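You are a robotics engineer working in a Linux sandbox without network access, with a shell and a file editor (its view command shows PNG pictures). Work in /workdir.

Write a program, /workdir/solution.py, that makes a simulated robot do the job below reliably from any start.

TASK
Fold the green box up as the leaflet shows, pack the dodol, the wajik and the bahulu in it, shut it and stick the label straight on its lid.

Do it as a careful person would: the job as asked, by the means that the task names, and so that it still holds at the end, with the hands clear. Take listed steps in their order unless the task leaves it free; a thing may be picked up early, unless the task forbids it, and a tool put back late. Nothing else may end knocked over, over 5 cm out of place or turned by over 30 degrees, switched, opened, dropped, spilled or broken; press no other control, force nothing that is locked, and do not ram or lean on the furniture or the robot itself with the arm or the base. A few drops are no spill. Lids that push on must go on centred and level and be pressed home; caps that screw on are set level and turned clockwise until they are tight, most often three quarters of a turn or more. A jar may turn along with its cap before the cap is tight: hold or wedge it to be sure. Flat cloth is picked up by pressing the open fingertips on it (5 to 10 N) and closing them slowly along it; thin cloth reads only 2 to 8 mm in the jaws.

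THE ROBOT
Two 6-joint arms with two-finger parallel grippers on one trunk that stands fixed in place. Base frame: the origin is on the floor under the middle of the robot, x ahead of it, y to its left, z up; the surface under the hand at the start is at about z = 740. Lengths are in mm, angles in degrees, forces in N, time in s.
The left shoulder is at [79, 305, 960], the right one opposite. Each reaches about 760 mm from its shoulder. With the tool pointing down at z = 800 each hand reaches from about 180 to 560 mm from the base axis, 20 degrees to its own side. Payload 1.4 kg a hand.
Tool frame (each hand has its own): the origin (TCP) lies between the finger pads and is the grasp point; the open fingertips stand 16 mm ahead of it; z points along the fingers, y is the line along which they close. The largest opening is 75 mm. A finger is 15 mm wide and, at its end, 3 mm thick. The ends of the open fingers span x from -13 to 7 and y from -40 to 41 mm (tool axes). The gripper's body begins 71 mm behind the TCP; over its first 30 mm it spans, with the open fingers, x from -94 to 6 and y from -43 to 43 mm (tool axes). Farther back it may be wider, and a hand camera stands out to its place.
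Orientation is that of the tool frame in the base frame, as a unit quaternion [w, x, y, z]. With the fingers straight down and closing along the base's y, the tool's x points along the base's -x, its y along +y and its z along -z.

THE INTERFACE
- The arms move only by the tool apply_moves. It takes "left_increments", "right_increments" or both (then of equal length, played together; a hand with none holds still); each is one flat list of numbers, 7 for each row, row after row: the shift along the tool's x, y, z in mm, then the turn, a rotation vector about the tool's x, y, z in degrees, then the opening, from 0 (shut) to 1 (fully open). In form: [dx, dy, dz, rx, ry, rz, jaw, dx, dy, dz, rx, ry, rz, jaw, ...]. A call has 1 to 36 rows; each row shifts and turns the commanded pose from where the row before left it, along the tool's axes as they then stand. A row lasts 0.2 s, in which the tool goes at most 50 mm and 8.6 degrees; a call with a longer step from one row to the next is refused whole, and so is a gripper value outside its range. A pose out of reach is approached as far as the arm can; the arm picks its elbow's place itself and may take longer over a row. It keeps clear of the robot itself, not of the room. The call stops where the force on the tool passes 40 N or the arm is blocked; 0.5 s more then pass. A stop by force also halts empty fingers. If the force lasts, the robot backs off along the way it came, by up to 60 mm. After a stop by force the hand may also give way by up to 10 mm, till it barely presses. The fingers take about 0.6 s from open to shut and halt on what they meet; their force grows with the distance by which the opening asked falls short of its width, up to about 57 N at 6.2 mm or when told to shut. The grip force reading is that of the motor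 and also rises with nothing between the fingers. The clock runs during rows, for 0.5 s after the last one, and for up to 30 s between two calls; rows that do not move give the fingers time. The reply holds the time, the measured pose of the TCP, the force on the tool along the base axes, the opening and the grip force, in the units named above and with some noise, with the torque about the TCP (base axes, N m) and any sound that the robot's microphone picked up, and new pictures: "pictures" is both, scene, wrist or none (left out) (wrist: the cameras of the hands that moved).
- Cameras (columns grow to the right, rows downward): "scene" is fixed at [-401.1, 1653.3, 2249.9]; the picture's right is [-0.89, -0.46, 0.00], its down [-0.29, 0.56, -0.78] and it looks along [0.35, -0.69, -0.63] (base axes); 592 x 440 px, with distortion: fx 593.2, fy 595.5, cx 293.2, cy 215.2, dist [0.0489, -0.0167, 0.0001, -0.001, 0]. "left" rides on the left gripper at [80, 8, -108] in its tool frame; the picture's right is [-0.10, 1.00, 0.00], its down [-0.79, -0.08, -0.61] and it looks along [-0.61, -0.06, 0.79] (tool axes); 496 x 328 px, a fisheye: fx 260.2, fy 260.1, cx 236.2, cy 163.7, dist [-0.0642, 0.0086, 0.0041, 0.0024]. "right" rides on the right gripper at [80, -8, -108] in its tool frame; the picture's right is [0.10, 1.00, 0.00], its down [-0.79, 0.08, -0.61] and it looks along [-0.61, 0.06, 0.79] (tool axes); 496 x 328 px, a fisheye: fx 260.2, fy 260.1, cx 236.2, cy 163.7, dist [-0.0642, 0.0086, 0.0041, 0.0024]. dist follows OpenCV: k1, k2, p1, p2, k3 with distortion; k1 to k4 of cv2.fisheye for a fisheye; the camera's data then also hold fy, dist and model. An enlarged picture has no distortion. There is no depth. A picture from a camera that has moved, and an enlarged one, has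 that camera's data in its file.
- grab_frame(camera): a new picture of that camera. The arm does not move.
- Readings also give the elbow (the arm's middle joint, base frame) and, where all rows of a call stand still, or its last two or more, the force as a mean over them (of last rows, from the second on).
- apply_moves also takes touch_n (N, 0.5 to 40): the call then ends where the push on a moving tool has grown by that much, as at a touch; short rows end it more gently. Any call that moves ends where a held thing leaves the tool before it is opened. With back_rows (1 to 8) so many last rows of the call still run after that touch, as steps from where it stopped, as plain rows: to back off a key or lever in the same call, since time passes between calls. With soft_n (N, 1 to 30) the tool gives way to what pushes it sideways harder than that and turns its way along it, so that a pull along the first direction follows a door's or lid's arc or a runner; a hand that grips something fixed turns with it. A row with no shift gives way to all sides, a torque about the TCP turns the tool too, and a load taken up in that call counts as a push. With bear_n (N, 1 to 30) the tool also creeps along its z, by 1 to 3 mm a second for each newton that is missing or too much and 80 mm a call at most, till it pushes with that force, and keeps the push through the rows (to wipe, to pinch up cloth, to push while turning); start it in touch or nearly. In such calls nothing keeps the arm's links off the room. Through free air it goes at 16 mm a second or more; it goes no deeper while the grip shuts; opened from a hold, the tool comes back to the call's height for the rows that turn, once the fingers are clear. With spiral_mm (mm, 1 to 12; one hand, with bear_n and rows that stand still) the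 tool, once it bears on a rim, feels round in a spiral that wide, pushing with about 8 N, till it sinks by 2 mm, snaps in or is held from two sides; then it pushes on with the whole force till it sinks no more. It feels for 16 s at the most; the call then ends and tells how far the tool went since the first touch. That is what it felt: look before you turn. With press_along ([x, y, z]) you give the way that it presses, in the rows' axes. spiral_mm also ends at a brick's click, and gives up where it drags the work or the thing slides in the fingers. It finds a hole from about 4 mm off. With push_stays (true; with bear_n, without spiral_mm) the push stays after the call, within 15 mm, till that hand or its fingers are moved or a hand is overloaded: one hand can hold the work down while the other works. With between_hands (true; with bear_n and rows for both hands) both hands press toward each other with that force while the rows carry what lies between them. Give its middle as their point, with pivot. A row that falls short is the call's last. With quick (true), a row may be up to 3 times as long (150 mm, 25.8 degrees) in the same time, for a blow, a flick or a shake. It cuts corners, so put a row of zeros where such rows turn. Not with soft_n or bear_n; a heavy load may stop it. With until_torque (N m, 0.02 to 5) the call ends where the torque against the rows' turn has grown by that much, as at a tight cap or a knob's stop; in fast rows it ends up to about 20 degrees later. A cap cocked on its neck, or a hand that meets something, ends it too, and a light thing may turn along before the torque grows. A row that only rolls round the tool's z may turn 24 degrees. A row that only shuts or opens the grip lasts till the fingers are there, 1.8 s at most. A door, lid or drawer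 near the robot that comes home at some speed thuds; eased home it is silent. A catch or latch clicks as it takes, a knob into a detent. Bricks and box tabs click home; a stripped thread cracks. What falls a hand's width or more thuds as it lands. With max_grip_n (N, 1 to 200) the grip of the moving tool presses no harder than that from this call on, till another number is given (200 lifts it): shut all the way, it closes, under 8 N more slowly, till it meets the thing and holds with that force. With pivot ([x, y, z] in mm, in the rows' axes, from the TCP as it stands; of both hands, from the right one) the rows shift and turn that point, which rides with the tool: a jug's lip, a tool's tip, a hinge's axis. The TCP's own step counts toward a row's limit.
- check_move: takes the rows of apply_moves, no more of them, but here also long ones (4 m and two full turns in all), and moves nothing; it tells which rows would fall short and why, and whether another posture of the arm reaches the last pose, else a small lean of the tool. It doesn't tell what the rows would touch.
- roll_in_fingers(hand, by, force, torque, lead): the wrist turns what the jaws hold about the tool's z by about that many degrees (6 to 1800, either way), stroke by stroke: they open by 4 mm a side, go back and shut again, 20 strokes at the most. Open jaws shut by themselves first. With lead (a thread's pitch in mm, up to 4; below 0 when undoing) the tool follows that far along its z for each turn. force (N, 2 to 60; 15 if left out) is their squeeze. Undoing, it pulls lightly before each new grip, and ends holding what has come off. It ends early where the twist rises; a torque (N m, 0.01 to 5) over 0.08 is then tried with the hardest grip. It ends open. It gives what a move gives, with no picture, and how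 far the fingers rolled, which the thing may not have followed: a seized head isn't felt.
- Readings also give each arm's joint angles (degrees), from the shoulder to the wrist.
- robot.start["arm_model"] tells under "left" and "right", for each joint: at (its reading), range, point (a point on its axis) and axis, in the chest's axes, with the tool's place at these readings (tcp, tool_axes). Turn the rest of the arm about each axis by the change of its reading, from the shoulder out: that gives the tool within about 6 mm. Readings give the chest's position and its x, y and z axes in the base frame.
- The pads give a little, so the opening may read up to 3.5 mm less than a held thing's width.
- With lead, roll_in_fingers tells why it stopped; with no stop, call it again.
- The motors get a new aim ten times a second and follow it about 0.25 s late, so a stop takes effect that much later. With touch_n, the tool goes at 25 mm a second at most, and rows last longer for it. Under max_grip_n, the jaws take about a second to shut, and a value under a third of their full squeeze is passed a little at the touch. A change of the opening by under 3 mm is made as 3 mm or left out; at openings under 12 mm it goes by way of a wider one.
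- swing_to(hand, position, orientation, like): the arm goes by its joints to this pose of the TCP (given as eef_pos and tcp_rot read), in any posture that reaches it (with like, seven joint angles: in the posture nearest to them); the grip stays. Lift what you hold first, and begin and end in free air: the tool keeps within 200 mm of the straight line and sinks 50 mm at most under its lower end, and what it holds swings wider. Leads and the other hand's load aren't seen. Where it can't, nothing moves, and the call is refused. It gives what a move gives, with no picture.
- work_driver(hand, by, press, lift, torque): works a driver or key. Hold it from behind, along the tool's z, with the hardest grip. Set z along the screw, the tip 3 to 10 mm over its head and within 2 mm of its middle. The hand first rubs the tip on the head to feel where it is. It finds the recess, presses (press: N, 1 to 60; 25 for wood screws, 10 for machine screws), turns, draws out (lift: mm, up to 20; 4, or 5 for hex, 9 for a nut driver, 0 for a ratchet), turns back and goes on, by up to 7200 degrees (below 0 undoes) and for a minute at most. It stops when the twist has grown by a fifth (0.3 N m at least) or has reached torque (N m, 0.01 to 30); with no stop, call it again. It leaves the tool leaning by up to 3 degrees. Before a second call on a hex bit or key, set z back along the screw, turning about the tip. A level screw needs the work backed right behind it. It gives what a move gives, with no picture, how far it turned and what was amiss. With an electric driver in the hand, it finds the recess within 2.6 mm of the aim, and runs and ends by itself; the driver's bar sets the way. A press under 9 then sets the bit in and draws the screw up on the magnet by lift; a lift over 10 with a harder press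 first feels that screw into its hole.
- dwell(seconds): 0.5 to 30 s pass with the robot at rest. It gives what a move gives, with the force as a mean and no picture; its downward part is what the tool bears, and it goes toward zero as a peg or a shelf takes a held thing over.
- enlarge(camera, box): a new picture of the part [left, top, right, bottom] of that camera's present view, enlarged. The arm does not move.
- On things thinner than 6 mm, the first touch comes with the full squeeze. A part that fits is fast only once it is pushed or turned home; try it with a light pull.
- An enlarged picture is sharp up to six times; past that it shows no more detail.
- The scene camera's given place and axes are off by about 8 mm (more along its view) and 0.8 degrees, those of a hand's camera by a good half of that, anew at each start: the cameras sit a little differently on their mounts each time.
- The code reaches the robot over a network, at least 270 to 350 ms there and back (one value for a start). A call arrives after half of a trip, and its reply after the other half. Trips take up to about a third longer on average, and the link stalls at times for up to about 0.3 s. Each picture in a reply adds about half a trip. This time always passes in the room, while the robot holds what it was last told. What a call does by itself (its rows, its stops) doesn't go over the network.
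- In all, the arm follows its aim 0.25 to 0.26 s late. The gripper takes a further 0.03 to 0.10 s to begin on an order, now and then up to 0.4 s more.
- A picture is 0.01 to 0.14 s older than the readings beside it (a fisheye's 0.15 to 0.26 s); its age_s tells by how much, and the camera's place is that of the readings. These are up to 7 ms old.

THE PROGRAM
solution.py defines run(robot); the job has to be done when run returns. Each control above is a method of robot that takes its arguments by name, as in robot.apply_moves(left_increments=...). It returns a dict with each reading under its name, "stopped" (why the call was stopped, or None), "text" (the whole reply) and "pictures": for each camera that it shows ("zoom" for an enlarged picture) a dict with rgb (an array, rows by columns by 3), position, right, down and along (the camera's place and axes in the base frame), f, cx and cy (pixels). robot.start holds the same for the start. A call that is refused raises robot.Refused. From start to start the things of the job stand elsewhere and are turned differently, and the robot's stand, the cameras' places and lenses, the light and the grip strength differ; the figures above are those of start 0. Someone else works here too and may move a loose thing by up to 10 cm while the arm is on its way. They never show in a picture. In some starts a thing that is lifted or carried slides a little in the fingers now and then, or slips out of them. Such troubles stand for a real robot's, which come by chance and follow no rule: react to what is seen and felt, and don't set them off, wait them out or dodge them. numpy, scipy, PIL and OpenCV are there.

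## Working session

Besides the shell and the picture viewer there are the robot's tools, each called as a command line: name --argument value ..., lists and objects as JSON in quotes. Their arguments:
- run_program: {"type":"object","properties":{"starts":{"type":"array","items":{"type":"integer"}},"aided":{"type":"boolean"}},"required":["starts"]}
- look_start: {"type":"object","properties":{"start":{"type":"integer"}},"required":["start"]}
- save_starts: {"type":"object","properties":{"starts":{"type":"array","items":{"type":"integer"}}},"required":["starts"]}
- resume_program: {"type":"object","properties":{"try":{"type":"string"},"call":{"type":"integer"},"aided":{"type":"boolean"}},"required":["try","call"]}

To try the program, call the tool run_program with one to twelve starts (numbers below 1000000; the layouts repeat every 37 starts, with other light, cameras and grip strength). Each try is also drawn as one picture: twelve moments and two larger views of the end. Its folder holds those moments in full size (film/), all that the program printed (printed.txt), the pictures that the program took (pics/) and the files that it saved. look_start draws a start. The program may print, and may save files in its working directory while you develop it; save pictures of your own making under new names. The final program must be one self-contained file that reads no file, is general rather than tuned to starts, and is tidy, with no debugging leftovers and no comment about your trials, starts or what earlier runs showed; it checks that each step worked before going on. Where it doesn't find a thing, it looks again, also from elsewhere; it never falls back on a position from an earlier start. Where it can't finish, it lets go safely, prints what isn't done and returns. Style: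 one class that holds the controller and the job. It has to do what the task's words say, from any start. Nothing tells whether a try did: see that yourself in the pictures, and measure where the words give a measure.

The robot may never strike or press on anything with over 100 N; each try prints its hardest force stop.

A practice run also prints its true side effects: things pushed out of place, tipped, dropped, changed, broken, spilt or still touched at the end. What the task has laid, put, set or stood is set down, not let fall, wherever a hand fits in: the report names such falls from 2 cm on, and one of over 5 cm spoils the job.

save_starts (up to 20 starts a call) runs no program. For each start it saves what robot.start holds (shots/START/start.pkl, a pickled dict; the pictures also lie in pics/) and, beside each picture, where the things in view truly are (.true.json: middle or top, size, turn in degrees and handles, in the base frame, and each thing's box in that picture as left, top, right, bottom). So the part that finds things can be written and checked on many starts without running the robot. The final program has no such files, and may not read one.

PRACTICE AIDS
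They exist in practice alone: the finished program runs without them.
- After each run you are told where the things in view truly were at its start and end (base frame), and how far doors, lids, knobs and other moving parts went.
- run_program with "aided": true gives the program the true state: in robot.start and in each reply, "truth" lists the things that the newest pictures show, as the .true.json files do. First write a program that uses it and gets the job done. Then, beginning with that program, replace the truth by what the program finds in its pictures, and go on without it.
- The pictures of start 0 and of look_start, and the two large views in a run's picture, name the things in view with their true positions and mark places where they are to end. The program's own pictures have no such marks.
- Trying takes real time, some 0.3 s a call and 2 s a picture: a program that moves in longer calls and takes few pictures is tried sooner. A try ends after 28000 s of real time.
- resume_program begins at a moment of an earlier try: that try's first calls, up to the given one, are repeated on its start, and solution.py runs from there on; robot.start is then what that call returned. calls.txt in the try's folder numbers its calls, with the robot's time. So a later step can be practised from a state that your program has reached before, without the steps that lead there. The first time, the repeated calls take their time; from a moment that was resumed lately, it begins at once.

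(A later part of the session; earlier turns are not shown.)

```bash
cd /workdir; cat src/20_vision.py
```

```text
    # ---------------------------------------------------------------- the box's shape

    def build_blank(self):
        """The panels, and points along their cut edges and creases."""
        table = dict(MIDDLE_PANELS)
        for h in HANDS:
            for name, (parent, crease, outline) in SIDE_PANELS.items():
                table[f"{h} {name}"] = (f"{h} {parent}" if parent in SIDE_PANELS else parent, -SIDE[h] * X, crease,
                                        (np.array(outline) * (-SIDE[h], 1))[::-SIDE[h]])
        floor = np.array([(-1, -1), (1, -1), (1, 1), (-1, 1)]) * (FLOOR_X, FLOOR_Y)
        self.panels = {"floor": SimpleNamespace(parent=None, outline=floor, line=["floor"])}
        for name, (parent, way, crease, outline) in table.items():
            self.panels[name] = SimpleNamespace(
                parent=parent, way=way, hinge=way * crease + Z * HALF_CARD, axis=np.cross(way, Z),
                outline=np.array(outline, float), line=self.panels[parent].line + [name])
        names = list(self.panels)
        lines = [("floor", "floor", (np.array(SLOT) * (sx, sy))[::sx * sy]) for sx in (1, -1) for sy in (1, -1)]
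        for name, panel in self.panels.items():
            hull = cv2.convexHull(panel.outline.astype(np.float32))[:, 0]
            panel.normals = unit(np.roll(hull, -1, 0) - hull) @ [[0, -1], [1, 0]]
            panel.limits = dot(panel.normals, hull)
            panel.length = norm(panel.outline[0] - panel.outline[-1])
            if panel.parent:
                lines += [(name, name, panel.outline[[-1, 0]]), (panel.parent, name, panel.outline[[0, -1]])]
            if panel.parent and name not in ("back", "lid"):
                lines.append((name, "floor", panel.outline))
        rows = []
        for name, crease, line in lines:
            points, ways = dotted(line, 5.0)
            for point, way in zip(points, ways):
                inside = [p for p in self.panels.values() if p.parent == name and crease == "floor"
                          and abs(point @ p.way[:2] - p.hinge @ p.way) < 2.5]
                if not inside or name == "floor":
                    rows.append((*point, way[1], -way[0], names.index(name), names.index(crease)))
        rows = np.array(rows)
        self.edges = SimpleNamespace(points=np.c_[rows[:, :2], np.full(len(rows), HALF_CARD)],
                                     normals=np.c_[rows[:, 2:4], np.zeros(len(rows))],
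                                     panel=rows[:, 4].astype(int), crease=rows[:, 5].astype(int))
        self.moved_by = np.array([[other in panel.line[1:] for other in names] for panel in self.panels.values()])

    def folded(self, angles=None):
        """Each panel's motion from the flat blank to its place at these crease angles."""
        angles = {**self.angles, **(angles or {})}
        poses = {"floor": np.eye(4)}
        for name, panel in list(self.panels.items())[1:]:
            poses[name] = poses[panel.parent] @ swing(panel.hinge, panel.axis, angles[name])
        return poses

    @property
    def box(self):
        return planar(*self.box_places[-1])

    def hidden(self, eye, points, poses, balls=(np.zeros((0, 3)), 0)):
        """Which points (box frame) the box itself or an arm hides from the eye."""
        sights = points - eye
        length = norm(sights)
        out = np.zeros(len(points), bool)
        for panel, place in zip(self.panels.values(), poses):
            place = shift(SWEET * Z) if self.packed and not panel.parent else place
            start, ways = carry(inv(place), eye), sights @ place[:3, :3]
            t = (HALF_CARD - start[2]) / np.where(abs(ways[:, 2]) < 1e-6, 1e-6, ways[:, 2])
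            hits = start[:2] + ways[:, :2] * t[:, None]
            out |= (t > 0) & ((1 - t) * length > 1.5) & (hits @ panel.normals.T < panel.limits + 0.5).all(1)
        centres, radii = balls[0] - eye, balls[1]
        far = norm(centres)
        along = (sights / length[:, None]) @ centres.T
        near = far ** 2 - along ** 2 < (radii + 1.5 + 0.02 * far) ** 2
        return out | (near & (along > 0) & (along < length[:, None] + radii) & (far > 40)).any(1)

    def edge_points(self, eye, angles):
        """The edges of the faces that are turned toward the eye, in the box frame."""
        poses = np.array(list(self.folded(angles).values()))
        e, own = self.edges, poses[self.edges.panel]
        middle = (own[:, :3, :3] @ e.points[..., None])[..., 0] + own[:, :3, 3]
        outward, up = (own[:, :3, :3] @ e.normals[..., None])[..., 0], own[:, :3, 2]
        facing = dot(unit(eye - middle), up)
        fold = np.array([{**self.angles, **angles}[name] for name in self.panels])[e.crease]
        side = np.sign(facing)
        mitre = np.clip(-side * np.tan(np.radians(fold) / 2), -2, 0.6)
        points = middle + HALF_CARD * (up * side[:, None] + outward * mitre[:, None])
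        usable = (abs(facing) > 0.15) & ((e.crease == 0) | (fold > 25))
        return points, outward, up, usable, poses

    # ---------------------------------------------------------------- seeing the box

    def shoot(self, h):
        """A new view of a hand's camera. The things that it shows are noted."""
        self.reply = {**self.reply, **self.robot.grab_frame(camera=h)}
        view = self.prepare(h, self.reply["pictures"][h])
        view.found = {} if self.arms[h].white is None else self.notice(view)
        return view

    def prepare(self, h, camera):
        """A picture with what the fitting needs: where the arms are in it, and the part that they leave free."""
        rgb = cv2.GaussianBlur(camera["rgb"].astype(np.float32), (0, 0), 0.6)
        view = SimpleNamespace(hand=h, camera=camera, rgb=rgb, green=rgb[..., 1] - rgb[..., 0], light=rgb.mean(2),
                               q=self.joints(h), free=np.ones(rgb.shape[:2], np.uint8))
        view.balls = carry(inv(self.eye(view)), np.vstack([self.true_balls(k, self.joints(k), self.width(k)) for k in HANDS]))
        for centre, radius, pixel in zip(view.balls, np.tile(self.radii, 2), project(camera, view.balls)):
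            if norm(centre) > 40 and centre[2] > 0:
                size = camera["f"] * np.arcsin(min(0.99, (radius + 3) / norm(centre))) + 3
                cv2.circle(view.free, tuple(pixel.astype(int)), int(size), 0, -1)
        (red, green, blue), free = np.moveaxis(rgb, -1, 0), view.free > 0
        view.card = (green > 1.25 * red + 4) & (green > 1.08 * blue + 3) & free
        view.bare = (rgb.min(2) > 0.8 * rgb.max(2)) & (view.light > 0.5 * np.percentile(view.light, 90)) & free
        view.rays = rays(camera, np.stack(choices(range(2, rgb.shape[0], 5), range(2, rgb.shape[1], 5))[::-1], -1))
        return view

    def eye(self, view, learnt=None):
        """The true pose of the camera that took a view."""
        a = self.arms[view.hand]
        learnt = a.learnt if learnt is None else learnt
        return self.true_pose(a, view.q, learnt) @ a.mount @ motion(learnt[12:18])

    def find_edges(self, view, eye, angles, reach):
        """Looks across each visible edge of the model for the edge in the picture."""
        points, outward, up, usable, poses = self.edge_points(eye[:3, 3], angles)
        local = inv(eye)
        pixels = project(view.camera, carry(local, points))
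        height, width = view.light.shape
        usable &= (abs(pixels - (width / 2, height / 2)) < (width / 2 - 4, height / 2 - 4)).all(1)
        usable &= unit(carry(local, points))[:, 2] > 0.55
        index = np.flatnonzero(usable)
        index = index[~self.hidden(eye[:3, 3], points[index], poses, (carry(eye, view.balls), np.tile(self.radii, 2)))]
        points, outward, pixels = points[index], outward[index], pixels[index]
        across = unit(project(view.camera, carry(local, points + np.cross(up[index], outward))) - pixels)[:, ::-1] * (1, -1)
        across *= np.sign(dot(project(view.camera, carry(local, points + outward)) - pixels, across))[:, None]
        offsets = np.arange(-reach - 3.5, reach + 3.6, 0.5)
        line = pixels[:, None] + across[:, None] * offsets[:, None]
        green, light = sample(view.green, line), sample(view.light, line)
        inside, beyond = green[:, :-10], green[:, 10:]
        is_green = inside > 0.17 * light[:, :-10] + 3
        colour = (green[:, 3:-7] - green[:, 7:-3]) / np.maximum(inside, 8)
        shade = abs(light[:, 3:-7] - light[:, 7:-3]) / (light[:, :-10] + light[:, 10:] + 10) * 2
        on_green = (beyond > 0.17 * light[:, 10:] + 3) & (np.minimum(green[:, 7:-3], green[:, 8:-2]) > 0.15 * light[:, 7:-3])
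        found, strength = peak(is_green * np.where(on_green, np.minimum(shade * 1.5, shade * 0.3 + 0.2), colour),
                               offsets[5:-5], reach)
        return SimpleNamespace(index=index, points=points, across=across, target=pixels + across * found[:, None],
                               off=found, strength=strength, poses=poses)

    def stray(self, view, eye, angles):
        """How much card a view shows outside the model's silhouette, and how much bare table inside it."""
        card, bare = view.card[2::5, 2::5], view.bare[2::5, 2::5]
        points = eye[:3, 3] + 900 * view.rays @ eye[:3, :3].T
        covered, floor = (np.uint8(self.hidden(eye[:3, 3], points, poses)).reshape(card.shape)
                          for poses in (self.folded(angles).values(), [np.eye(4)]))
        near, inside = (cv2.morphologyEx(covered, way, np.ones((3, 3), np.uint8)) > 0 for way in (cv2.MORPH_DILATE, cv2.MORPH_ERODE))
        blobs = cv2.connectedComponents(np.uint8(card))[1]
        return (card & ~near & np.isin(blobs, blobs[inside])).sum() + (bare & inside & (floor == 0)).sum()

    def fit_box(self, view, eye, guess, spread, reaches):
        """Fits the camera's pose (box frame) and the creases to a view.

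        spread: how far the box (shift, yaw) and the camera (turn, shift) may be off.
        """
        names, free = list(self.panels), self.unsure
        columns = [names.index(name) for name in free]
        prior = np.r_[spread[0], spread[0], spread[1], [spread[2]] * 3, [spread[3]] * 3, list(free.values())] ** -2.0
        x, start = np.zeros(len(prior)), eye

        def state():
            return (inv(planar(*x[:3], 0)) @ start @ motion(x[3:9]),
                    {name: guess.get(name, self.angles[name]) + d for name, d in zip(free, x[9:])})

        for reach in reaches:
            eye, angles = state()
            e = self.find_edges(view, eye, angles, reach)
            good = e.strength > 0.14
            index, points, across, off = e.index[good], e.points[good], e.across[good], e.off[good]
            local = carry(inv(eye), points)
            slope = np.stack([dot(project(view.camera, local + d * 0.1) - project(view.camera, local), across) * 10
                              for d in np.eye(3)], -1)
            in_box = slope @ eye[:3, :3].T
            parts = [in_box[:, :2], np.radians(np.cross(points, in_box)[:, 2:]),
                     -np.radians(np.cross(local, slope)), -slope]
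            for name, column in zip(free, columns):
                panel, place = self.panels[name], e.poses[column]
                parts.append((np.radians(np.cross(points - carry(place, panel.hinge), in_box) @ (place[:3, :3] @ panel.axis))
                              * self.moved_by[self.edges.panel[index], column])[:, None])
            jacobian, change = np.hstack(parts), np.zeros(len(x))
            trust = np.clip(e.strength[good] / 0.5, 0.25, 1) ** 2 * np.where(self.edges.crease[index] > 0, 0.3, 1)
            for scale in (reach, reach / 2, reach / 3, reach / 4, reach / 4):
                weight = trust / (1 + ((off - jacobian @ change) / scale) ** 2) ** 2 / max(1, reach / 2) ** 2
                normal, pull = jacobian.T @ (jacobian * weight[:, None]), jacobian.T @ (weight * off)
                change = np.linalg.solve(normal + np.diag(prior), pull - prior * x)
            x = x + change
        eye, angles = state()
        normal, pull = normal[3:, 3:], pull[3:] - normal[3:] @ change
        creases = np.linalg.inv(normal[6:, 6:] + np.diag(prior[9:]))
        hit = np.zeros(len(e.index), bool)
        hit[good] = abs(off - jacobian @ change) < 1.3
        doubt = np.diag(np.linalg.inv(jacobian.T @ (jacobian * weight[:, None]) + np.diag(prior))) ** 0.5
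        stray = self.stray(view, eye, angles)
        return SimpleNamespace(
            eye=eye, guess=guess, angles=angles, stray=stray, doubt=dict(zip(free, doubt[9:])),
            carried={name: hit[self.moved_by[self.edges.panel[e.index], k]] for k, name in enumerate(names)},
            hits=hit.sum(), share=hit.mean() if len(hit) else 0.0, score=hit.sum() - 0.7 * ((~hit).sum() + stray),
            seen={name: hit[(self.edges.panel[e.index] == k) & (self.edges.crease[e.index] == 0)] for k, name in enumerate(names)},
            normal=normal[:6, :6] - normal[:6, 6:] @ creases @ normal[6:, :6],
            pull=pull[:6] - normal[:6, 6:] @ creases @ (pull[6:] - prior[9:] * x[9:]))

    def scan(self, view, fit, name):
        """Tries a crease at all its angles, and fits the box anew with the best one."""
        def score(angle):
            e = self.find_edges(view, fit.eye, {**fit.angles, name: angle}, 3)
            return (1.7 * (e.strength > 0.14) * np.exp(-(e.off / 2.2) ** 2) - 0.7).sum() - 0.7 * self.stray(view, fit.eye, {**fit.angles, name: angle})

        best = max(range(-24, 94, 3) if name == "lid" else range(-45, 115, 3), key=score)
        new = self.fit_box(view, fit.eye, {**fit.angles, name: best}, (3, 1, 0.5, 2), (4, 3, 2, 2))
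        plain = new.seen[name].sum() > max(9, 0.6 * len(new.seen[name])) or new.stray < fit.stray * 0.7 - 8
        return new if plain and new.score > fit.score + 8 else fit

    # ---------------------------------------------------------------- learning the arms

    def fit_mount(self, view):
        """Finds how the camera sits on the open hand, from the fingers' outline."""
        h = view.hand
        a = self.arms[h]
        points, ways = (np.vstack(v) * (1, SIDE[h], 1) for v in zip(*(dotted(np.array(line, float), 2.5)
                                                                     for line in GRIPPER_OUTLINE)))
        image = view.rgb[..., 1]
        dark = np.median(image[-38:-13, 170:330])
        x, prior = np.zeros(6), ARM_SPREAD[12:18] ** -2.0

        def pixels(x, ahead=0.0):
            return project(view.camera, carry(inv(a.mount @ motion(x)), points + ways * ahead))

        for reach in (24, 18, 12, 8, 4, 2, 2):
            here = pixels(x)
            across = unit(pixels(x, 0.2) - here)[:, ::-1] * (SIDE[h], -SIDE[h])
            offsets = np.arange(-reach - 4, reach + 4.1, 0.5)
            line = sample(image, here[:, None] + across[:, None] * offsets[:, None])
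            off, strength = peak((line[:, 8:-4] - line[:, 4:-8]) * (line[:, :-12] < dark * 1.6)
                                 * (line[:, 12:] > 1.35 * line[:, :-12]), offsets[6:-6], reach)
            jacobian = np.stack([dot(pixels(x + d * 0.01) - here, across) * 100 for d in np.eye(6)], -1)
            change = np.zeros(6)
            for scale in (reach, reach / 2, reach / 4, reach / 4):
                weight = (strength > 12) / (1 + ((off - jacobian @ change) / scale) ** 2) ** 2 / max(1, reach / 2) ** 2
                normal = jacobian.T @ (jacobian * weight[:, None]) + np.diag(prior)
                change = np.linalg.solve(normal, jacobian.T @ (weight * off) - prior * x)
            x = x + change
        if (weight > 0.5).mean() < 0.55:
            return False
        a.mean[12:18] = a.learnt[12:18] = x
        a.weight[12:18, 12:18] = np.linalg.inv(np.linalg.inv(normal) + np.diag([0.05] * 3 + [0.3] * 3) ** 2)
        return True

    def look_errors(self, looks):
        """How far the model is off at some looks of one hand, its slopes, and the unknowns that these belong to."""
        h, size = looks[0].hand, len(ARM_MEAN)
        many = SimpleNamespace(hand=h, **{k: np.array([getattr(look, k) for look in looks])
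                                          for k in ("q", "eye", "place")})
        places = np.array(self.box_places)[many.place]

        def error(d):
            return six(inv(planar(*(places + d[size:]).T) @ many.eye) @ self.eye(many, self.arms[h].learnt + d[:size]))

        off = error(np.zeros(size + 3))
        slopes = np.stack([(error(d * 0.01) - off) * 100 for d in np.eye(size + 3)], -1)
        return off, slopes, [np.r_[np.arange(size) + HANDS.index(h) * size, 2 * size + 3 * k + np.arange(3)]
                             for k in many.place]

    def remember(self, view, fit):
        """Keeps what a fit tells about the camera's pose over the box, and learns from it."""
        soften = np.linalg.inv(np.eye(6) + fit.normal * LOOK_NOISE ** 2)
        look = SimpleNamespace(hand=view.hand, q=view.q, eye=fit.eye, place=len(self.box_places) - 1,
                               normal=soften @ fit.normal, pull=soften @ fit.pull)
        if self.looks and not self.touched:
            off, slope, index = (v[0] for v in self.look_errors([look]))
            noise = np.linalg.inv(look.normal + 1e-4 * np.eye(6))
            off = off - noise @ look.pull
            self.touched = off @ np.linalg.solve(slope @ self.doubt[np.ix_(index, index)] @ slope.T + noise, off) > 60
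        if self.touched:
            place = self.eye(view) @ inv(fit.eye)
            self.box_places.append(np.r_[place[:2, 3], heading(place)])
            look.place, self.touched = look.place + 1, False
        self.looks.append(look)
        self.adjust()

    def adjust(self, rounds=2):
        """Finds the arms' errors and the box's places that agree best with all the looks."""
        size = len(ARM_MEAN)
        for _ in range(rounds):
            normal = np.diag(np.r_[np.zeros(2 * size), np.full(3 * len(self.box_places), 1e-3)])
            pull = np.zeros(len(normal))
            for i, (h, a) in enumerate(self.arms.items()):
                own = np.arange(size) + i * size
                normal[np.ix_(own, own)] += a.weight
                pull[own] -= a.weight @ (a.learnt - a.mean)
                looks = [look for look in self.looks if look.hand == h]
                for look, off, slope, index in zip(looks, *self.look_errors(looks)) if looks else ():
                    force = look.pull - look.normal @ off
                    look.misfit = force @ np.linalg.solve(look.normal + 1e-3 * np.eye(6), force)
                    trust = 1 / (1 + look.misfit / 40) if len(looks) > 4 else 1
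                    normal[np.ix_(index, index)] += trust * slope.T @ look.normal @ slope
                    pull[index] += trust * slope.T @ force
            change = np.linalg.solve(normal, pull)
            for i, a in enumerate(self.arms.values()):
                a.learnt = a.learnt + change[i * size:(i + 1) * size]
            self.box_places = list(self.box_places + change[2 * size:].reshape(-1, 3))
        self.doubt = np.linalg.inv(normal)
        for a in self.arms.values():
            a.goal = self.true_pose(a, a.q, a.learnt)

    def look(self, h, view=None, guesses=({},)):
        """Looks at the box and updates its place and its creases. Returns the fit if the box was seen."""
        view, fits = view or self.shoot(h), []
        known = sum(look.hand == h for look in self.looks) > 4
        fine, wide = (6, 4, 3, 2, 2), (20, 16, 12, 8, 5, 3, 2, 2)

        def starts():
            if known:
                yield self.box, guesses, (3, 1, 0.5, 2), fine if len(guesses) == 1 else wide[2:]
            if self.box_places:
                yield self.box, guesses, (15, 4, 0.7, 3) if known else (20, 5, 4, 20), wide
            for guess in guesses[:2]:
                for place in [] if any(fit.share > 0.6 for fit in fits) else self.spot_box(view, guess):
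                    yield place, [guess], (20, 6, 0.7, 3) if known else (25, 6, 4, 20), wide

        for place, shapes, spread, reaches in starts():
            fits += [self.fit_box(view, inv(place) @ self.eye(view), guess, spread, reaches) for guess in shapes]
            if self.box_places and any(fit.share > 0.7 and fit.stray < 25 for fit in fits):
                break
        fit = max(fits, key=lambda fit: fit.score, default=None)
        if fit and known and 0.45 < fit.share < 0.87 and self.angles["back"] > 40:
            fits = [self.fit_box(view, shift(aside) @ fit.eye, fit.guess, (3, 1, 0.5, 2), fine[1:]) for aside in (7 * X, -7 * X, 6 * Y, -6 * Y)]
            fit = max(fit, *fits, key=lambda fit: fit.score)
        for name, doubt in self.unsure.items() if fit and known else ():
            hits, share = (fit.carried[name], 0.7) if fit.stray > 20 else (fit.seen[name], 0.5 * (doubt > 2))
            if "top" not in name and hits.sum() < share * len(hits) - 2:
                fit = self.scan(view, fit, name)
        if fit is None or fit.hits < 50 or fit.share < 0.45:
            return None
        for name, doubt in fit.doubt.items():
            self.angles[name], self.unsure[name] = fit.angles[name], min(self.unsure[name], max(1.5 * doubt, 1.0))
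        self.remember(view, fit)
        return fit

    def vantages(self, h, target, far=(190, 290), count=500, tilt=32, high=0.27):
        """Free poses in which a hand's camera looks down on a point, and how far the arm has to go for each."""
        a = self.arms[h]
        turns = (spin(self.random.uniform(-tilt, tilt, (count, 3)) * (1, 1, 0), 1.0)
                 @ spin(Z, self.random.uniform(-180, 180, count)) @ spin(Y, 180))
        goals = placed(turns, target, carry(a.mount, unit((0, -high, 1)) * self.random.uniform(*far, (count, 1))))
        q, spare = self.motor_angles(h, goals)
        goals, q = goals[spare > 5], q[spare > 5]
        body = self.body(h, q, OPEN)
        good = np.minimum(self.room(body), self.gap(body[:, 1], self.box_slabs())) > 14
        good &= goals[:, 2, 3] > TABLE + 45
        return goals[good], norm((q[good] - a.q) * (2, 2, 1.5, 1, 1, 0.7))

    def in_sight(self, h, goal, points, poses):
        """Which points (box frame) the camera of an open hand would see from a pose."""
        eye = inv(self.box) @ goal @ self.arms[h].mount
        local = carry(inv(eye), points)
        seen = (abs(project(self.robot.start["pictures"][h], local) - (248, 150)) < (230, 140)).all(1) & (local[:, 2] > 0)
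        hand = self.hand_balls(h, inv(self.box) @ goal, OPEN), self.radii[:len(self.hand)]
        seen[seen] = ~self.hidden(eye[:3, 3], points[seen], poses, hand)
        return seen

    def insight(self, h, goal, names):
        """How well a hand's camera would see, from a pose, the worst of some creases and the box as a whole."""
        eye = inv(self.box) @ goal @ self.arms[h].mount
        points, outward, up, usable, poses = self.edge_points(eye[:3, 3], {})
        usable[usable] = self.in_sight(h, goal, points[usable], poses)
        ways = points - eye[:3, 3]
        across = unit(np.cross(np.cross(up, outward), ways)) / norm(ways)[:, None]
        seen = [usable.sum() / 130]
        for name in names:
            k, panel = list(self.panels).index(name), self.panels[name]
            moves = np.cross(poses[k, :3, :3] @ panel.axis, points - carry(poses[k], panel.hinge))
            seen.append(norm(dot(moves, across) * usable * self.moved_by[self.edges.panel, k]) / 0.6)
        return min(*seen, 1.2)

    def inspect(self, h, after, disturbed=(), mishaps=()):
        """Finds out how the creases stand that a step should have brought to these angles."""
        after = {name: angle for name, angle in after.items() if name in self.unsure}
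        before = {name: self.angles[name] for name in after}
        guesses = [{name: before[name] + (after[name] - before[name]) * t for name in after} for t in (1, 0, 0.55, 1.25)]
        guesses[2:] = mishaps or guesses[2:]
        self.angles.update(after)
        self.unsure.update({name: max(self.unsure[name], 2.5) for name in self.unsure if abs(self.angles[name]) > 8})
        names = [name for name in after if "top" not in name]
        doubts = {**dict.fromkeys(disturbed, 7.0), **dict.fromkeys(after, 3.0), **dict.fromkeys(names, 12.0)}
        self.unsure.update({name: doubt for name, doubt in doubts.items() if name in self.unsure})
        middle = np.mean([carry(self.folded()[name], [*self.panels[name].outline.mean(0), 0]) for name in ["floor", *names]], 0)
        for attempt in range(9):
            hand = h if attempt % 3 < 2 else OTHER[h]
            if attempt or self.insight(hand, self.arms[hand].goal, names) < 0.7:
                goals, far = self.vantages(hand, carry(self.box, middle), (190, 290) if attempt < 2 else (250, 380))
                near = np.argsort(far + (far < 35 * bool(attempt)) * 500)[:30]
                if not len(near):
                    continue
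                best = max(near, key=lambda k: self.insight(hand, goals[k], names) - far[k] / 400 + self.random.uniform(0, 0.1))
                with suppress(Snag):
                    self.reach(hand, goals[best], OPEN)
            fit = self.look(hand, guesses=guesses if after else ({},))
            if fit and fit.stray < 25 + 10 * attempt and all(
                    fit.doubt[name] < 4 + 5 * ("inner" in name) and fit.seen[name].sum() >= 0.4 * len(fit.seen[name]) for name in names):
                return True
            self.unsure.update(dict.fromkeys(names, 12.0))
        return False

    def calibrate(self, h, count):
        """Looks at the flat blank from postures that differ widely. Returns the views."""
        a, n, views = self.arms[h], 3000, []
        tips = np.c_[self.random.uniform(220, 470, n), self.box[1, 3] + self.random.uniform(-240, 240, n),
                     TABLE + self.random.uniform(95, 190, n)]
        goals = pose(spin(np.c_[self.random.uniform(-42, 42, (n, 2)), np.zeros(n)], 1.0)
                     @ spin(Z, self.random.uniform(-180, 180, n)) @ spin(Y, 180.0), tips)
        q, spare = self.motor_angles(h, goals)
        goals, q = goals[spare > 8], q[spare > 8]
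        local = carry(inv(goals @ a.mount) @ self.box, self.edges.points[::6])
        pixels = project(self.robot.start["pictures"][h], local)
        good = (((pixels > 10) & (pixels < (485, 230))).all(-1) & (local[..., 2] > 0)).mean(-1) > 0.55
        body = self.body(h, q[good], OPEN)
        good[good] = np.minimum(self.room(body), self.apart(body, self.stance(OTHER[h]))) > 25
        goals, q = goals[good], q[good] * (2, 2, 1.5, 1, 1, 0.5)
        chosen = [norm(q - q.mean(0)).argmax()]
        while len(chosen) < min(count, len(q)):
            chosen.append(norm(q[:, None] - q[chosen]).min(1).argmax())
        while chosen:
            nearest = min(chosen, key=lambda k: norm(q[k] - a.q * (2, 2, 1.5, 1, 1, 0.5)))
            chosen.remove(nearest)
            with suppress(Snag):
                self.travel(h, goals[nearest], OPEN)
                views.append(self.shoot(h))
                self.look(h, views[-1])
        return views

    def spot_box(self, view, angles):
        """Poses at which the box, as it is folded, covers the green of a view."""
        evidence = np.where(view.card, 1.0, -1.0) * view.free
        grid = np.stack(choices(np.arange(-225, 230, 25.0), np.arange(-105, 280, 25.0), [HALF_CARD]), -1)
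        points = np.vstack([carry(fold, grid[(grid[:, :2] @ panel.normals.T < panel.limits).all(1)])
                            for panel, fold in zip(self.panels.values(), self.folded(angles).values())])
        known = len(self.looks) > 8
        middle, spread = (self.box_places[-1], np.array([130, 130, 35])) if known else ((380, 0, 0), np.array([250, 330, 180]))
        places = middle + spread * self.random.uniform(-1, 1, (3000 if known else 9000, 3))
        for size in (24, 16, 10, 6, 4):
            local = carry(inv(self.eye(view)) @ planar(*places.T), points)
            pixels = project(view.camera, local).astype(np.float32)
            scores = (cv2.remap(evidence, pixels[..., 0], pixels[..., 1], cv2.INTER_NEAREST) * (local[..., 2] > 0)).sum(1)
            best = []
            while len(best) < 4 and scores.max() > 15:
                best.append(places[scores.argmax()])
                scores[norm(wrap((places - best[-1]) * (0.25, 0.25, 1))) < 18] = 0
            if not best:
                return []
            places = np.vstack([best, np.repeat(best, 250, 0) + self.random.normal(0, size, (250 * len(best), 3)) * (1, 1, 0.4)])
        return [planar(*place) for place in best]
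```

```bash
cd /workdir; cat src/50_pack.py
```

```text
    # ---------------------------------------------------------------- packing

    @staticmethod
    def sweet_grips():
        """The poses of a hand on a sweet, and their costs."""
        lean, offset = choices(GRIP_LEANS, GRIP_OFFSETS)
        return placed(spin(Z, 90) @ spin(Y, 180 + lean), np.c_[0 * lean, offset, 3 + 0 * lean],
                      np.c_[-6.3 * np.sign(lean), 0 * lean, 0 * lean]), abs(lean) / 4 + abs(offset) / 3

    def sweet_step(self, title, name, places, costs, jaws, grips=None):
        """A hand comes down to a sweet at one of some places (box frame), changes its opening and goes up again."""
        poses, grip_costs = self.sweet_grips()
        k, grip = choices(range(len(places)), range(len(poses)) if grips is None else grips)
        goals = places[k] @ poses[grip]
        lifts = ((0, -36, 92), (0, -4, 72), (0, -2, 24)) if title == "put" else ((0, 0, 55), (0, 0, 24))
        ways = [to(shift(lift) @ goals, step=20) for lift in lifts]
        step = self.step(f"{title} the {name}", self.put, costs[k] + grip_costs[grip], (name, *self.packed),
                         above=[dict(ways[0], jaw=jaws[0])], near=ways[1:], down=[to(goals, step=8)],
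                         jaw=[to(jaw=jaws[1], rows=2)], up=[dict(way) for way in ways[::-1]])
        step.grips, step.name, step.places, step.down = grip, name, places[k], goals
        return step

    def takes(self, name, grips=None, askew=False):
        """The jobs that take a sweet off the table, the best first. Askew, the fingers turn it as they close."""
        yaw, roll = choices((0, 16, -16, 32, -32), (0, 9, -9)) if askew else np.zeros((2, 1))
        turns = pose(spin(Z, yaw) @ spin(Y, roll), np.outer(abs(roll) / 2.6, Z))
        places = inv(self.box) @ self.things[name][1] @ np.vstack([turns, pose(spin(Z, 180)) @ turns])
        step = self.sweet_step("take", name, places, np.tile(abs(yaw) / 2 + abs(roll), 2), (OPEN if askew else 68, SWEET[0]), grips)
        return sorted((job for h in HANDS for job in self.variants(step, h, self.box, 0, 60)), key=lambda job: job.cost)

    def take(self, job):
        """Takes a sweet with a light grip, after a last look at it from above."""
        h, name = job.hand, job.step.name
        planned = self.things[name][1]
        self.approach(job)
        view = self.shoot(h)
        seen = view.found.get(name)
        if seen is None and self.sweet_at(view, name, carry(planned, np.outer((-34, -27, 27, 34), Y) + SWEET * Z)).sum() > 1:
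            seen = planned
        if seen is None or norm(seen[:3, 3] - planned[:3, 3]) > 20:
            raise Snag(f"the {name} is not where it was")
        turn = wrap(2 * (heading(seen) - heading(planned))) / 2
        job.place = planar(*seen[:2, 3], heading(planned) + turn) @ inv(planned) @ self.box
        for phase in ("near", "down"):
            self.play(job, phase)
            self.settle(h)
        self.arms[h].load = 40
        self.play(job, "jaw", max_grip_n=SWEET_GRIP)
        self.await_jaws(h)
        self.note(name, None)
        self.check_grip(h, name)
        self.play(job, "up")
        self.check_grip(h, name)

    def nudge_step(self, name, side, end):
        """Shut fingers push a sweet's long side, in the middle or at one end, to where it is easier to take."""
        place, shoulder = self.things[name][1], self.arms["left"].points[0]
        shares = np.array([0, 0.25, 0.5, 0.75, 1])
        moves = swing(-17 * end * Y, Z, 60 * side * end * shares) if end else shift(np.outer(shares, -70 * side * X))
        start, after = (carry(inv(place @ move), shoulder)[:2] for move in moves[[0, -1]])
        turns, tilts = uprights((20, 36, 50, 58))
        turns = spin(Z, np.degrees(np.arctan2(start[1], start[0]))) @ turns
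        balls, radii = carry(pose(turns, 8 * Z), self.fingers[:, :3]), self.fingers[:, 3]
        out = SWEET[0] / 2 + np.where(balls[..., 2] - radii < SWEET[2], radii - side * balls[..., 0], 0).max(1).clip(max=13)
        goals = inv(self.box) @ place @ pose(turns, carry(moves, np.c_[side * out, 29 * end + 0 * out, 8 + 0 * out]))
        clear = shift((inv(self.box) @ place)[:3, 0] * side * 7) @ goals[0]
        costs = tilts / 12 + out / 8 + max(norm(after) - 560, 260 - norm(after), 0) / 2 + abs(unit(after)[0]) * (8 if norm(after) < 625 else -12)
        step = self.step("push the " + name, self.nudge, costs, (name,), above=[to(shift(0, 0, 40) @ clear, jaw=0)], near=[to(clear, step=12)],
                         push=[to(goal, step=9) for goal in goals], leave=[to(shift(0, 0, 50) @ goals[-1])])
        step.name, step.aim = name, place @ moves[-1]
        return step if norm(after) < max(norm(start), 610) else None

    def free_sweet(self, name):
        """Pushes a sweet that can't be taken as it lies, or moves the box away from it."""
        steps = [self.nudge_step(name, side, end) for side in (1, -1) for end in (1, 0, -1)]
        jobs = [self.arrange(step, self.box) for step in steps if step]
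        if any(jobs):
            return self.nudge(min(filter(None, jobs), key=lambda job: job.step.costs[job.hand][job.index]))
        self.obstacles[name] = block(self.things[name][1], np.array([170, 170, 200]))
        self.advance([(0, self.spread_step(0))], move=True)

    def nudge(self, job):
        self.approach(job)
        self.play(job, "near", max_grip_n=200)
        self.settle(job.hand)
        self.play(job, "push")
        self.note(job.step.name, job.step.aim)
        self.play(job, "leave")

    def check_grip(self, h, name):
        if not SWEET[0] - 8 < self.width(h) < SWEET[0] + 5:
            self.arms[h].load = 0
            raise Snag(f"the {name} is not in the fingers")

    def sweet_at(self, view, name, points):
        """Whether a view shows a sweet's wrapper at each of some points."""
        return sample(np.float32(self.wrappers(view)[name]), project(view.camera, carry(inv(self.eye(view)), points)), 0) > 0.5

    def slipped(self, job, view):
        """How far the sweet has slid along itself in the fingers, from where its nearer end is seen."""
        h, step = job.hand, job.step
        sweet = self.where(h) @ inv(step.down[job.index]) @ step.places[job.index]
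        way = np.sign(carry(inv(sweet), self.eye(view)[:3, 3])[1])
        offs = np.arange(-18.0, 19)
        height = SWEET[2] * (abs(carry(inv(sweet), self.eye(view)[:3, 3])[1]) < SWEET[1] / 2)
        seen = self.sweet_at(view, step.name, carry(sweet, np.outer(way * (SWEET[1] / 2 + offs), Y) + height * Z))
        return sweet[:3, 1] * way * (offs[seen].max() + 0.5 if seen.any() else 0)

    def put(self, job):
        """Sets down the sweet that a hand carries."""
        h, a = job.hand, self.arms[job.hand]
        self.begin(job)
        self.check_grip(h, job.step.name)
        job.place = shift(-self.slipped(job, self.shoot(h)) * (1, 1, 0)) @ job.place
        self.play(job, "near")
        self.settle(h)
        self.check_grip(h, job.step.name)
        self.play(job, "down")
        self.move({h: to(force=-1.5 * Z, rows=2)})
        self.note(job.step.name, job.place @ job.step.places[job.index] @ shift(0, 0, -job.step.places[job.index, 2, 3]))
        a.load = 0
        self.play(job, "jaw")
        self.play(job, "up")

    def put_step(self, name, places, costs, takes=None):
        """The step that sets a sweet down at one of some places: with any grip, or with those by which it can be taken."""
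        grips = takes and sorted({job.step.grips[job.index] for job in takes})
        step = self.sweet_step("put", name, np.vstack([places, places @ pose(spin(Z, 180))]), np.tile(costs, 2), (SWEET[0], SWEET[0] + 7), grips)
        for h in HANDS if takes else ():
            step.gaps[h][~np.isin(step.grips, [job.step.grips[job.index] for job in takes if job.hand == h])] = -1
        return step

    def free_spots(self, grips):
        """Poses (box frame) on the free table at which the left hand can take a sweet with one of some grips, and their costs."""
        x, y, yaw = choices(np.arange(self.table_edge + 80, 540, 40), range(100, 520, 40), range(0, 360, 24))
        places = planar(x, y, yaw)
        blocks = [*self.obstacles.values(), *self.box_slabs().values(), block(self.box, np.array([200, 110, 3]))]
        room = np.min([box_distance(carry(inv(frame), places[:, :3, 3] + 30 * Z), low - 200 * Z, high) for frame, low, high in blocks], 0)
        q, spare = self.motor_angles("left", places[:, None] @ self.sweet_grips()[0][grips])
        k = np.flatnonzero((room > 55) & (spare.max(1) > 8))
        k = k[self.room(self.body("left", q[k, spare[k].argmax(1)], OPEN)) > 8]
        costs = self.random.uniform(0, 8, len(k)) - np.minimum(room[k], 130) / 4 - np.minimum(spare[k].max(1), 20) / 2
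        best = np.argsort(costs)[:24]
        return inv(self.box) @ places[k[best]], costs[best]

    def shift_sweet(self, take, put, grips):
        """Takes a sweet and sets it down. If that fails with it still held, sets it down on the table."""
        try:
            self.take(take)
            put.step.run(put)
        except Snag as snag:
            if self.arms[take.hand].load:
                with suppress(Snag):
                    self.check_grip(take.hand, take.step.name)
            self.recover(snag)
            self.inspect(take.hand, {})
            for step in (put.step, self.put_step(take.step.name, *self.free_spots(grips), [take])) * 2:
                step.gaps[take.hand][step.grips != take.step.grips[take.index]], step.gaps[OTHER[take.hand]][:] = -1, -1
                job = self.arms[take.hand].load and self.arrange(step, self.box)
                with suppress(Snag):
                    job and self.put(job)

    def spread_step(self, x):
        """Shut fingers go down between the sweets and open, to make room for one more in the middle."""
        y, flip, lean = choices((4, -4, -12), (1, -1), (0, 14, -14, 24, -24, 32, -32))
        goals = placed(spin(Z, 90 * flip) @ spin(Y, 180 + lean), np.c_[0 * y, y, 8 + 0 * y], np.c_[-6.3 * np.sign(lean), 0 * y, 0 * y])
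        return self.step("make room", self.play_all, abs(lean) / 4 + abs(y - 4), tuple(SWEETS), above=[to(shift(x, -24, 80) @ goals, jaw=OPEN)],
                         near=[to(jaw=0, rows=3), to(shift(x, -4, 60) @ goals), to(shift(x, 0, 22) @ goals, step=25)],
                         down=[to(shift(x, 0, 0) @ goals, step=8)],
                         spread=[to(shift(x * (ROOM - jaw) / ROOM, 0, 0) @ goals, jaw=jaw, rows=2) for jaw in (20, 32, 44, ROOM)],
                         leave=[to(jaw=40, rows=2), to(shift(0, -4, 60) @ goals), to(shift(0, -24, 80) @ goals)])

    def play_all(self, job):
        self.begin(job)
        for phase in list(job.step.phases)[1:]:
            self.play(job, phase, max_grip_n=200)
            if phase == "near":
                self.settle(job.hand)

    def pack(self, name):
        """One try at bringing a sweet into the box, or a step toward it. Tells whether it was there already."""
        if name in self.packed:
            return True
        if self.packed:
            self.view_inside()
        xs = np.arange(-34.0, 35)
        ends = [carry(spot, np.outer((-42, 0, 42), Y))[:, 0] for other, spot in self.packed.items() if other != name]
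        room = np.min([abs(xs[:, None] - end).min(1) - SWEET[0] / 2 for end in ends] or [99 - xs], 0)
        x, room = xs[room.argmax()], room.max()
        if 6 < room < 27.5 and self.failures.get("make room", 0) < 3:
            self.advance([(0, self.spread_step(x))])
            return
        self.seek(name)
        if name in self.packed:
            return
        slot = planar(x, 2, 0, 2 * HALF_CARD + SWEET[2] * (room < 26))[None]
        step = self.put_step(name, slot, np.zeros(1))
        grips = np.unique(step.grips[step.gaps["left"] >= min(step.gaps["left"].max(), 1)])
        takes = self.takes(name, grips)
        step = takes and self.put_step(name, slot, np.zeros(1), takes)
        put = step and self.arrange(step, self.box)
        if takes and not put:
            return self.advance([(0, step)], move=True)
        if not put:
            takes = self.takes(name) or self.takes(name, askew=True)
            put = takes and self.arrange(self.put_step(name, *self.free_spots(grips), takes[:12]), self.box)
        if not put:
            return self.free_sweet(name)
        take = next(job for job in takes if job.hand == put.hand and job.step.grips[job.index] == put.step.grips[put.index])
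        self.shift_sweet(take, put, grips)
        self.seek(name)

    # ---------------------------------------------------------------- shutting

    def wing_step(self, name, yaw):
        """One finger sweeps a wing of the upright lid round and squeezes it toward the lid, which the other finger backs.

        The other hand steadies the lid by its tuck.
        """
        panel, rest, lid = self.panels[name], self.angles[name], self.folded()["lid"]
        flip, lean = choices((1, -1), (40, 30, 48, 55, 20))
        x, costs = panel.axis * flip[:, None], abs(lean - 40) / 5
        lean = lean * np.where(x[:, 1] > 0.5, -1, 1)
        turns = spin(panel.axis, -yaw) @ aimed(-panel.way * cos(lean[:, None]) + x * sin(lean[:, None]), x)
        peak = WING_PEAK
        after = self.set_by(rest, peak, FLAP_TIME)

        def at(a, share=1.0, clear=0, back=0, radius=44, **more):
            frame, wide = self.folded({name: a})[name], max(a, 90)
            jaw = radius * max(sin(wide) / cos(yaw), sin(wide + yaw)) + 3 + (peak - wide) / 10
            tip = np.c_[-6.3 * np.sign(lean), np.sign(turns[:, 2, 1]) * (jaw / 2 + 2.7 * max(cos(a), 0)), 0 * flip]
            point = carry(frame, (panel.hinge + radius * panel.way) * (1, 0, 0) + 178 * Y - clear * Z)
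            force = frame[:3, 2] * (1, a < 100, 1) * share * self.moment(name, a if share == 1 else peak) / radius
            return to(placed(lid[:3, :3] @ turns, point, tip) @ shift(0, 0, -back), jaw=jaw, at=tip, force=force, angles={name: a}, **more)

        angles = [a for a in (15, 30, 45, 60, 75, 90, 105, 120, 134) if rest + 6 < a < peak - 6]
        step = self.step(
            f"bend {name} at {yaw}", self.push, costs, (name, "lid"), True,
            above=[at(rest, 0, 15, 65)], over=[at(rest, 0, 15)] + [at(a, rows=1 + (a > 100)) for a in (rest, *angles, peak)],
            leave=[at(after + (peak - after) * t, t, radius=38 - 6 * t, rows=3) for t in (0.72, 0.35, 0)]
            + [at(after - 6, 0, 8, radius=38), at(after - 6, 0, 8, 60)])
        step.holds, step.after, step.disturbs = dict(over=FLAP_TIME), {name: after}, ["lid", "tuck"]
        ways, _, costs = self.pinch_ways("tuck", (10, -10, 35, -35, 58, -58), (0, 14, -14, 28, -28, 42, -42, 55, -55), self.angles["tuck"], 38, True)
        step.holders, step.hold = self.step("hold", None, costs, ("tuck",), above=ways[:1], on=[dict(ways[1], angles={name: 125})]), 1.0
        return step

    def tuck_step(self, peak):
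        """A hand pinches the tuck of the upright lid and turns it over, pressing the box to the table through the lid."""
        rests = {name: self.angles[name] for name in ("lid", "tuck")}
        start, lid = max(rests["tuck"], 0), max(rests["lid"] - 5, 0)
        ways, grip, costs = self.pinch_ways("tuck", (0, 30, -30, 52, -52, 66, -66), (0, 20, -20, 38, -38, 48, -48, 56, -56, 64, -64, 72, -72, 80, -80), start, 26)
        rest = self.set_by(start, peak, TUCK_TIME)

        def at(a):
            return self.linked("tuck", grip, {"lid": lid, "tuck": a}, rests, PINCH_PRESS)

        step = self.step("fold the tuck", self.fold, costs, ("tuck", "lid"), above=ways[:1], pinch=ways[1:],
                         over=[at(a) for a in np.linspace(start, peak, 9)[1:]], back=[at(a) for a in np.linspace(peak, rest + 8, 4)[1:]],
                         leave=self.letting_go("tuck", grip, {"lid": lid, "tuck": rest + 8}))
        step.seconds, step.after, step.disturbs = TUCK_TIME, {"tuck": rest}, ["lid"]
        return step

    def shut_step(self, heel, bent):
        """The front finger pushes the tuck down till the jaws hold tuck and lid as a wedge. The hand swings the wedge over
        till the tuck's end is behind the front wall and lets the tuck go, and the rear finger pushes the lid home."""
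        spot, flip, lean = choices((0, 24, -24, 48, -48), (1, -1), (0, 14, -14, 28, -28))
        x, costs = X * flip[:, None], abs(lean) / 4 + abs(spot) / 8
        upright = aimed(-Z * cos(lean[:, None]) + x * sin(lean[:, None]), x)
        start, rest, corner = self.angles["lid"], self.angles["tuck"], self.panels["tuck"].hinge * Y
        first, caught = np.clip(start, 28, 48), max(rest + 12, 100)

        def at(angles, tilt, point, finger, jaw, force, **more):
            tip = np.c_[-6.3 * np.sign(lean), finger * np.sign(upright[:, 1, 1]) * jaw / 2, 0 * lean]
            return to(placed(spin(X, tilt) @ upright, point + X * spot[:, None], tip), jaw=jaw, at=tip, force=force, angles=angles, **more)

        def on_tuck(lid, tuck, clear=0, up=0, **more):
            angles = {"lid": lid, "tuck": tuck}
            frames = self.folded(angles)
            front, rear, normal = carry(frames["tuck"], corner + 43 * Y), carry(frames["lid"], corner - heel * Y), frames["lid"][:3, 2]
            tilt = np.clip(np.degrees(np.arctan2(*(rear - front)[:0:-1])), -14, 36)
            jaw = (rear - front) @ normal / (spin(X, tilt) @ Y @ normal) + clear
            push = frames["tuck"][:3, 2] * self.moment("tuck", tuck) / 43 if clear else normal * self.moment("lid", lid) / 90 - Z * 1.2
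            return at(angles, tilt, front + up * Z, -1, min(jaw, OPEN), push, **more)

        def on_lid(lid, back, tilt=0, jaw=OPEN, up=0, press=0.8, **more):
            point = carry(self.folded({"lid": lid})["lid"], corner - back * Y)
            return at({"lid": lid, "tuck": 90 + (90 - lid) * 0.7}, tilt, point + up * Z, 1, jaw, -Z * press, **more)

        above = on_tuck(start, rest, OPEN, 55)
        step = self.step(
            "shut the lid", self.shut, costs, ("lid", "tuck"), above=[above], near=[on_tuck(start, rest, OPEN, 12)],
            over=[on_tuck(start + (first - start) * t, rest + (caught - rest) * t ** 1.5, 12 - 9 * t, rows=2) for t in (0, 0.25, 0.5, 0.75, 1)],
            down=[on_tuck(max(lid, first), np.interp(lid, (first, first + 16), (caught, bent)) if lid < 52 else bent, rows=2)
                  for lid in range(32, 73, 5)],
            home=[on_lid(lid, heel, tilt, jaw, rows=3) for lid, tilt, jaw in ((72, 30, 38), (75, 20, 46), (78, 10, 55), (82, 0, 64))]
            + [on_lid(90, heel - 6, press=3.5, rows=5), to(rows=2)],
            press=[on_lid(90, heel - 6, press=LID_PRESS, rows=4)],
            leave=[on_lid(90, heel - 6, press=0, rows=4), on_lid(90, heel - 6, up=70, press=0)],
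            away=[dict(above, angles={"lid": 45})])
        step.after, step.disturbs, tuck = {"lid": 90}, ["tuck"], self.set_by(rest, bent, 6)
        step.mishaps = [{"lid": lid, "tuck": tuck if lid < 60 else 90 + (90 - lid) * 0.7} for lid in (15, 30, 46, 66, 78)]
        return step

    def shut(self, job):
        h = job.hand
        self.begin(job)
        for phase in ("near", "over", "down", "home"):
            self.play(job, phase, max_grip_n=200)
            if phase != "home":
                self.settle(h)
        if self.where(h)[2, 3] < self.arms[h].goal[2, 3] + 3:
            self.angles["tuck"] = 90
            self.play(job, "press")
            self.wait(FLAP_TIME)
        self.play(job, "leave")
        self.play(job, "away")

    def press_step(self, title, points, force):
        """Shut fingertips press straight down on some points, one after the other."""
        turns, tilts = uprights()
        ways = []
        for point in points:
            ways += [to(pose(turns, point + 14 * Z), force=0 * Z, rows=2), to(pose(turns, point), force=-2 * Z, rows=2),
                     to(force=-force * Z, rows=2), to(rows=2), to(pose(turns, point + 14 * Z), force=0 * Z, rows=3)]
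        return self.step(title, self.play_all, tilts / 3, tuple(self.panels), above=[to(pose(turns, points[0] + 70 * Z), jaw=OPEN)],
                         near=[to(jaw=0, rows=3), to(pose(turns, points[0] + 15 * Z))], press=ways,
                         leave=[to(pose(turns, points[-1] + 70 * Z))])

    def shut_lid(self):
        """One try at shutting the lid, at a place where it can then be labelled. Tells whether it was shut already."""
        a = self.angles
        if a["lid"] > 86:
            return True
        steps = []
        if a["lid"] < 20:
            steps = [(abs(yaw) / 10, self.wing_step(side + " wing", yaw)) for side in HANDS if a[side + " wing"] < 82 for yaw in (0, 18, -18)]
            steps = steps or [(rank, self.tuck_step(peak)) for rank, peak in ((0, 102), (1, 95)) if a["tuck"] < 48]
        if a["lid"] > 64 and not self.failures.get("press the lid home"):
            steps = [(0, self.press_step("press the lid home", [LID - 40 * Y + x * X for x in (0, 55, -55)], 15))]
            steps[0][1].after = {"lid": 90}
        if not steps:
            bent, lay = 138 + min(a["lid"], 40) / 5, self.lay_step(self.peels())
            steps = [(abs(heel - 48), self.shut_step(heel, bent)) for heel in (48, 52, 44)]
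            for _, step in steps:
                step.needs = [lay]
            self.failures.pop("press the lid home", 0)
        self.advance(steps)

    # ---------------------------------------------------------------- labelling

    @staticmethod
    def label_grips(places):
        """Poses of a hand that holds the end of a label at some places; their slopes, and which finger is below."""
        k, slope, flip = choices(range(len(places)), (45, 35, 55, 65), (1, -1))
        turns = aimed(Y * cos(slope[:, None]) - Z * sin(slope[:, None]), X * flip[:, None])
        return places[k], pose(turns, -LABEL_GRIP * Y), slope, flip

    def peel_step(self):
        """A hand pinches the end of the label that stands out from the feeder, and draws the label off."""
        places, grips, slopes, flips = self.label_grips((inv(self.box) @ self.things["label"][1])[None])
        step = self.step("peel the label", self.peel, abs(slopes - 40) / 2, ("label", "feeder"),
                         above=[to(places @ grips @ shift(0, 0, -60), jaw=44)], near=[to(places @ grips @ shift(0, 0, -25))],
                         on=[to(places @ grips)], pinch=[to(jaw=22, rows=2), to(places @ grips @ shift(0, 0, -1), jaw=0, rows=4)],
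                         off=[to(places @ shift(0, -back, up) @ grips, step=6) for back, up in ((6, 8), (18, 30), (30, 85))])
        step.flips = flips
        return step

    def peels(self):
        step = self.peel_step()
        return sorted((job for h in HANDS for job in self.variants(step, h, self.box, 0, 8)), key=lambda job: job.cost)

    def peel(self, job):
        h = job.hand
        self.approach(job)
        for phase in ("near", "on"):
            self.play(job, phase)
            self.settle(h)
        self.play(job, "pinch", max_grip_n=200)
        self.play(job, "off")

    def lay_step(self, peels, middle=LID):
        """The label's free end is set on the lid and the rest lowered after it; the other hand holds it while the fingers leave."""
        places, grips, slopes, flips = self.label_grips(planar(*middle[:2], np.array([0, 180]), middle[2]))
        free = LABEL[1] / 2 + LABEL_GRIP

        def at(angle, up=0, back=0, jaw=0, **more):
            lifts = np.c_[0 * slopes, LABEL_DRAG + free * (1 - cos(angle)) - back + jaw / 2 * sin(slopes),
                          free * sin(angle) + up + (3 + jaw / 2) * cos(slopes)]
            return to(places @ shift(lifts) @ grips, jaw=jaw, **more)

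        step = self.step("lay the label", self.lay, abs(slopes - 45) / 2, tuple(self.panels), True,
                         above=[at(slopes, 40, angles={"lid": 90, "tuck": 90})], near=[at(slopes, 12)],
                         down=[at(slopes * share, step=6) for share in (1, 0.75, 0.5, 0.25, 0)] + [to(force=-2 * Z, rows=2)],
                         leave=[at(0 * slopes, 1, 0, 20, force=0 * Z, rows=3), at(0 * slopes, 3, 34, 20, step=5), at(0 * slopes, 60, 50, 20)])
        step.spots, step.hold = [middle + (x, y, 0) for x in (0, 16, -16) for y in (-32, -22, 22, 32)], 7.0
        step.held_from = -4
        for h in HANDS:
            step.gaps[h][~np.isin(flips, [job.step.flips[job.index] for job in peels if job.hand == h])] = -1
        step.flips = flips
        return step

    def lay(self, job):
        self.begin(job)
        self.play(job, "near")
        self.settle(job.hand)
        self.play(job, "down")
        with suppress(Snag):
            self.hold(job)
        self.play(job, "leave")
        self.end(job)

    def label_on_lid(self, middle=LID):
        """The label's pose in the box frame, if it is seen lying on the lid."""
        view = self.view_of("right", self.box @ shift(middle), np.r_[LABEL * 1.5, 0], (190, 260))
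        if view and self.look("right", view):
            place = self.spot_label(view, carry(self.box, middle), 45, True)
            return None if place is None else inv(self.box) @ place
        return None

    def stick_label(self, middle=LID):
        """One try at taking the label to the lid and rubbing it on. Tells whether it is there."""
        self.seek_label()
        peels = self.peels()
        lay = self.arrange(self.lay_step(peels, middle), self.box)
        if not lay:
            raise Snag("the label can't be brought to the lid")
        self.peel(next(job for job in peels if job.hand == lay.hand and job.step.flips[job.index] == lay.step.flips[lay.index]))
        self.lay(lay)
        place = self.label_on_lid(middle)
        if place is not None:
            spots = carry(place, [(x, y, 0) for x, y in ((0, 0), (-19, 29), (19, 29), (19, 0), (19, -29), (-19, -29), (-19, 0))])
            self.advance([(0, self.press_step("press the label on", spots, 7))])
        return place is not None
```

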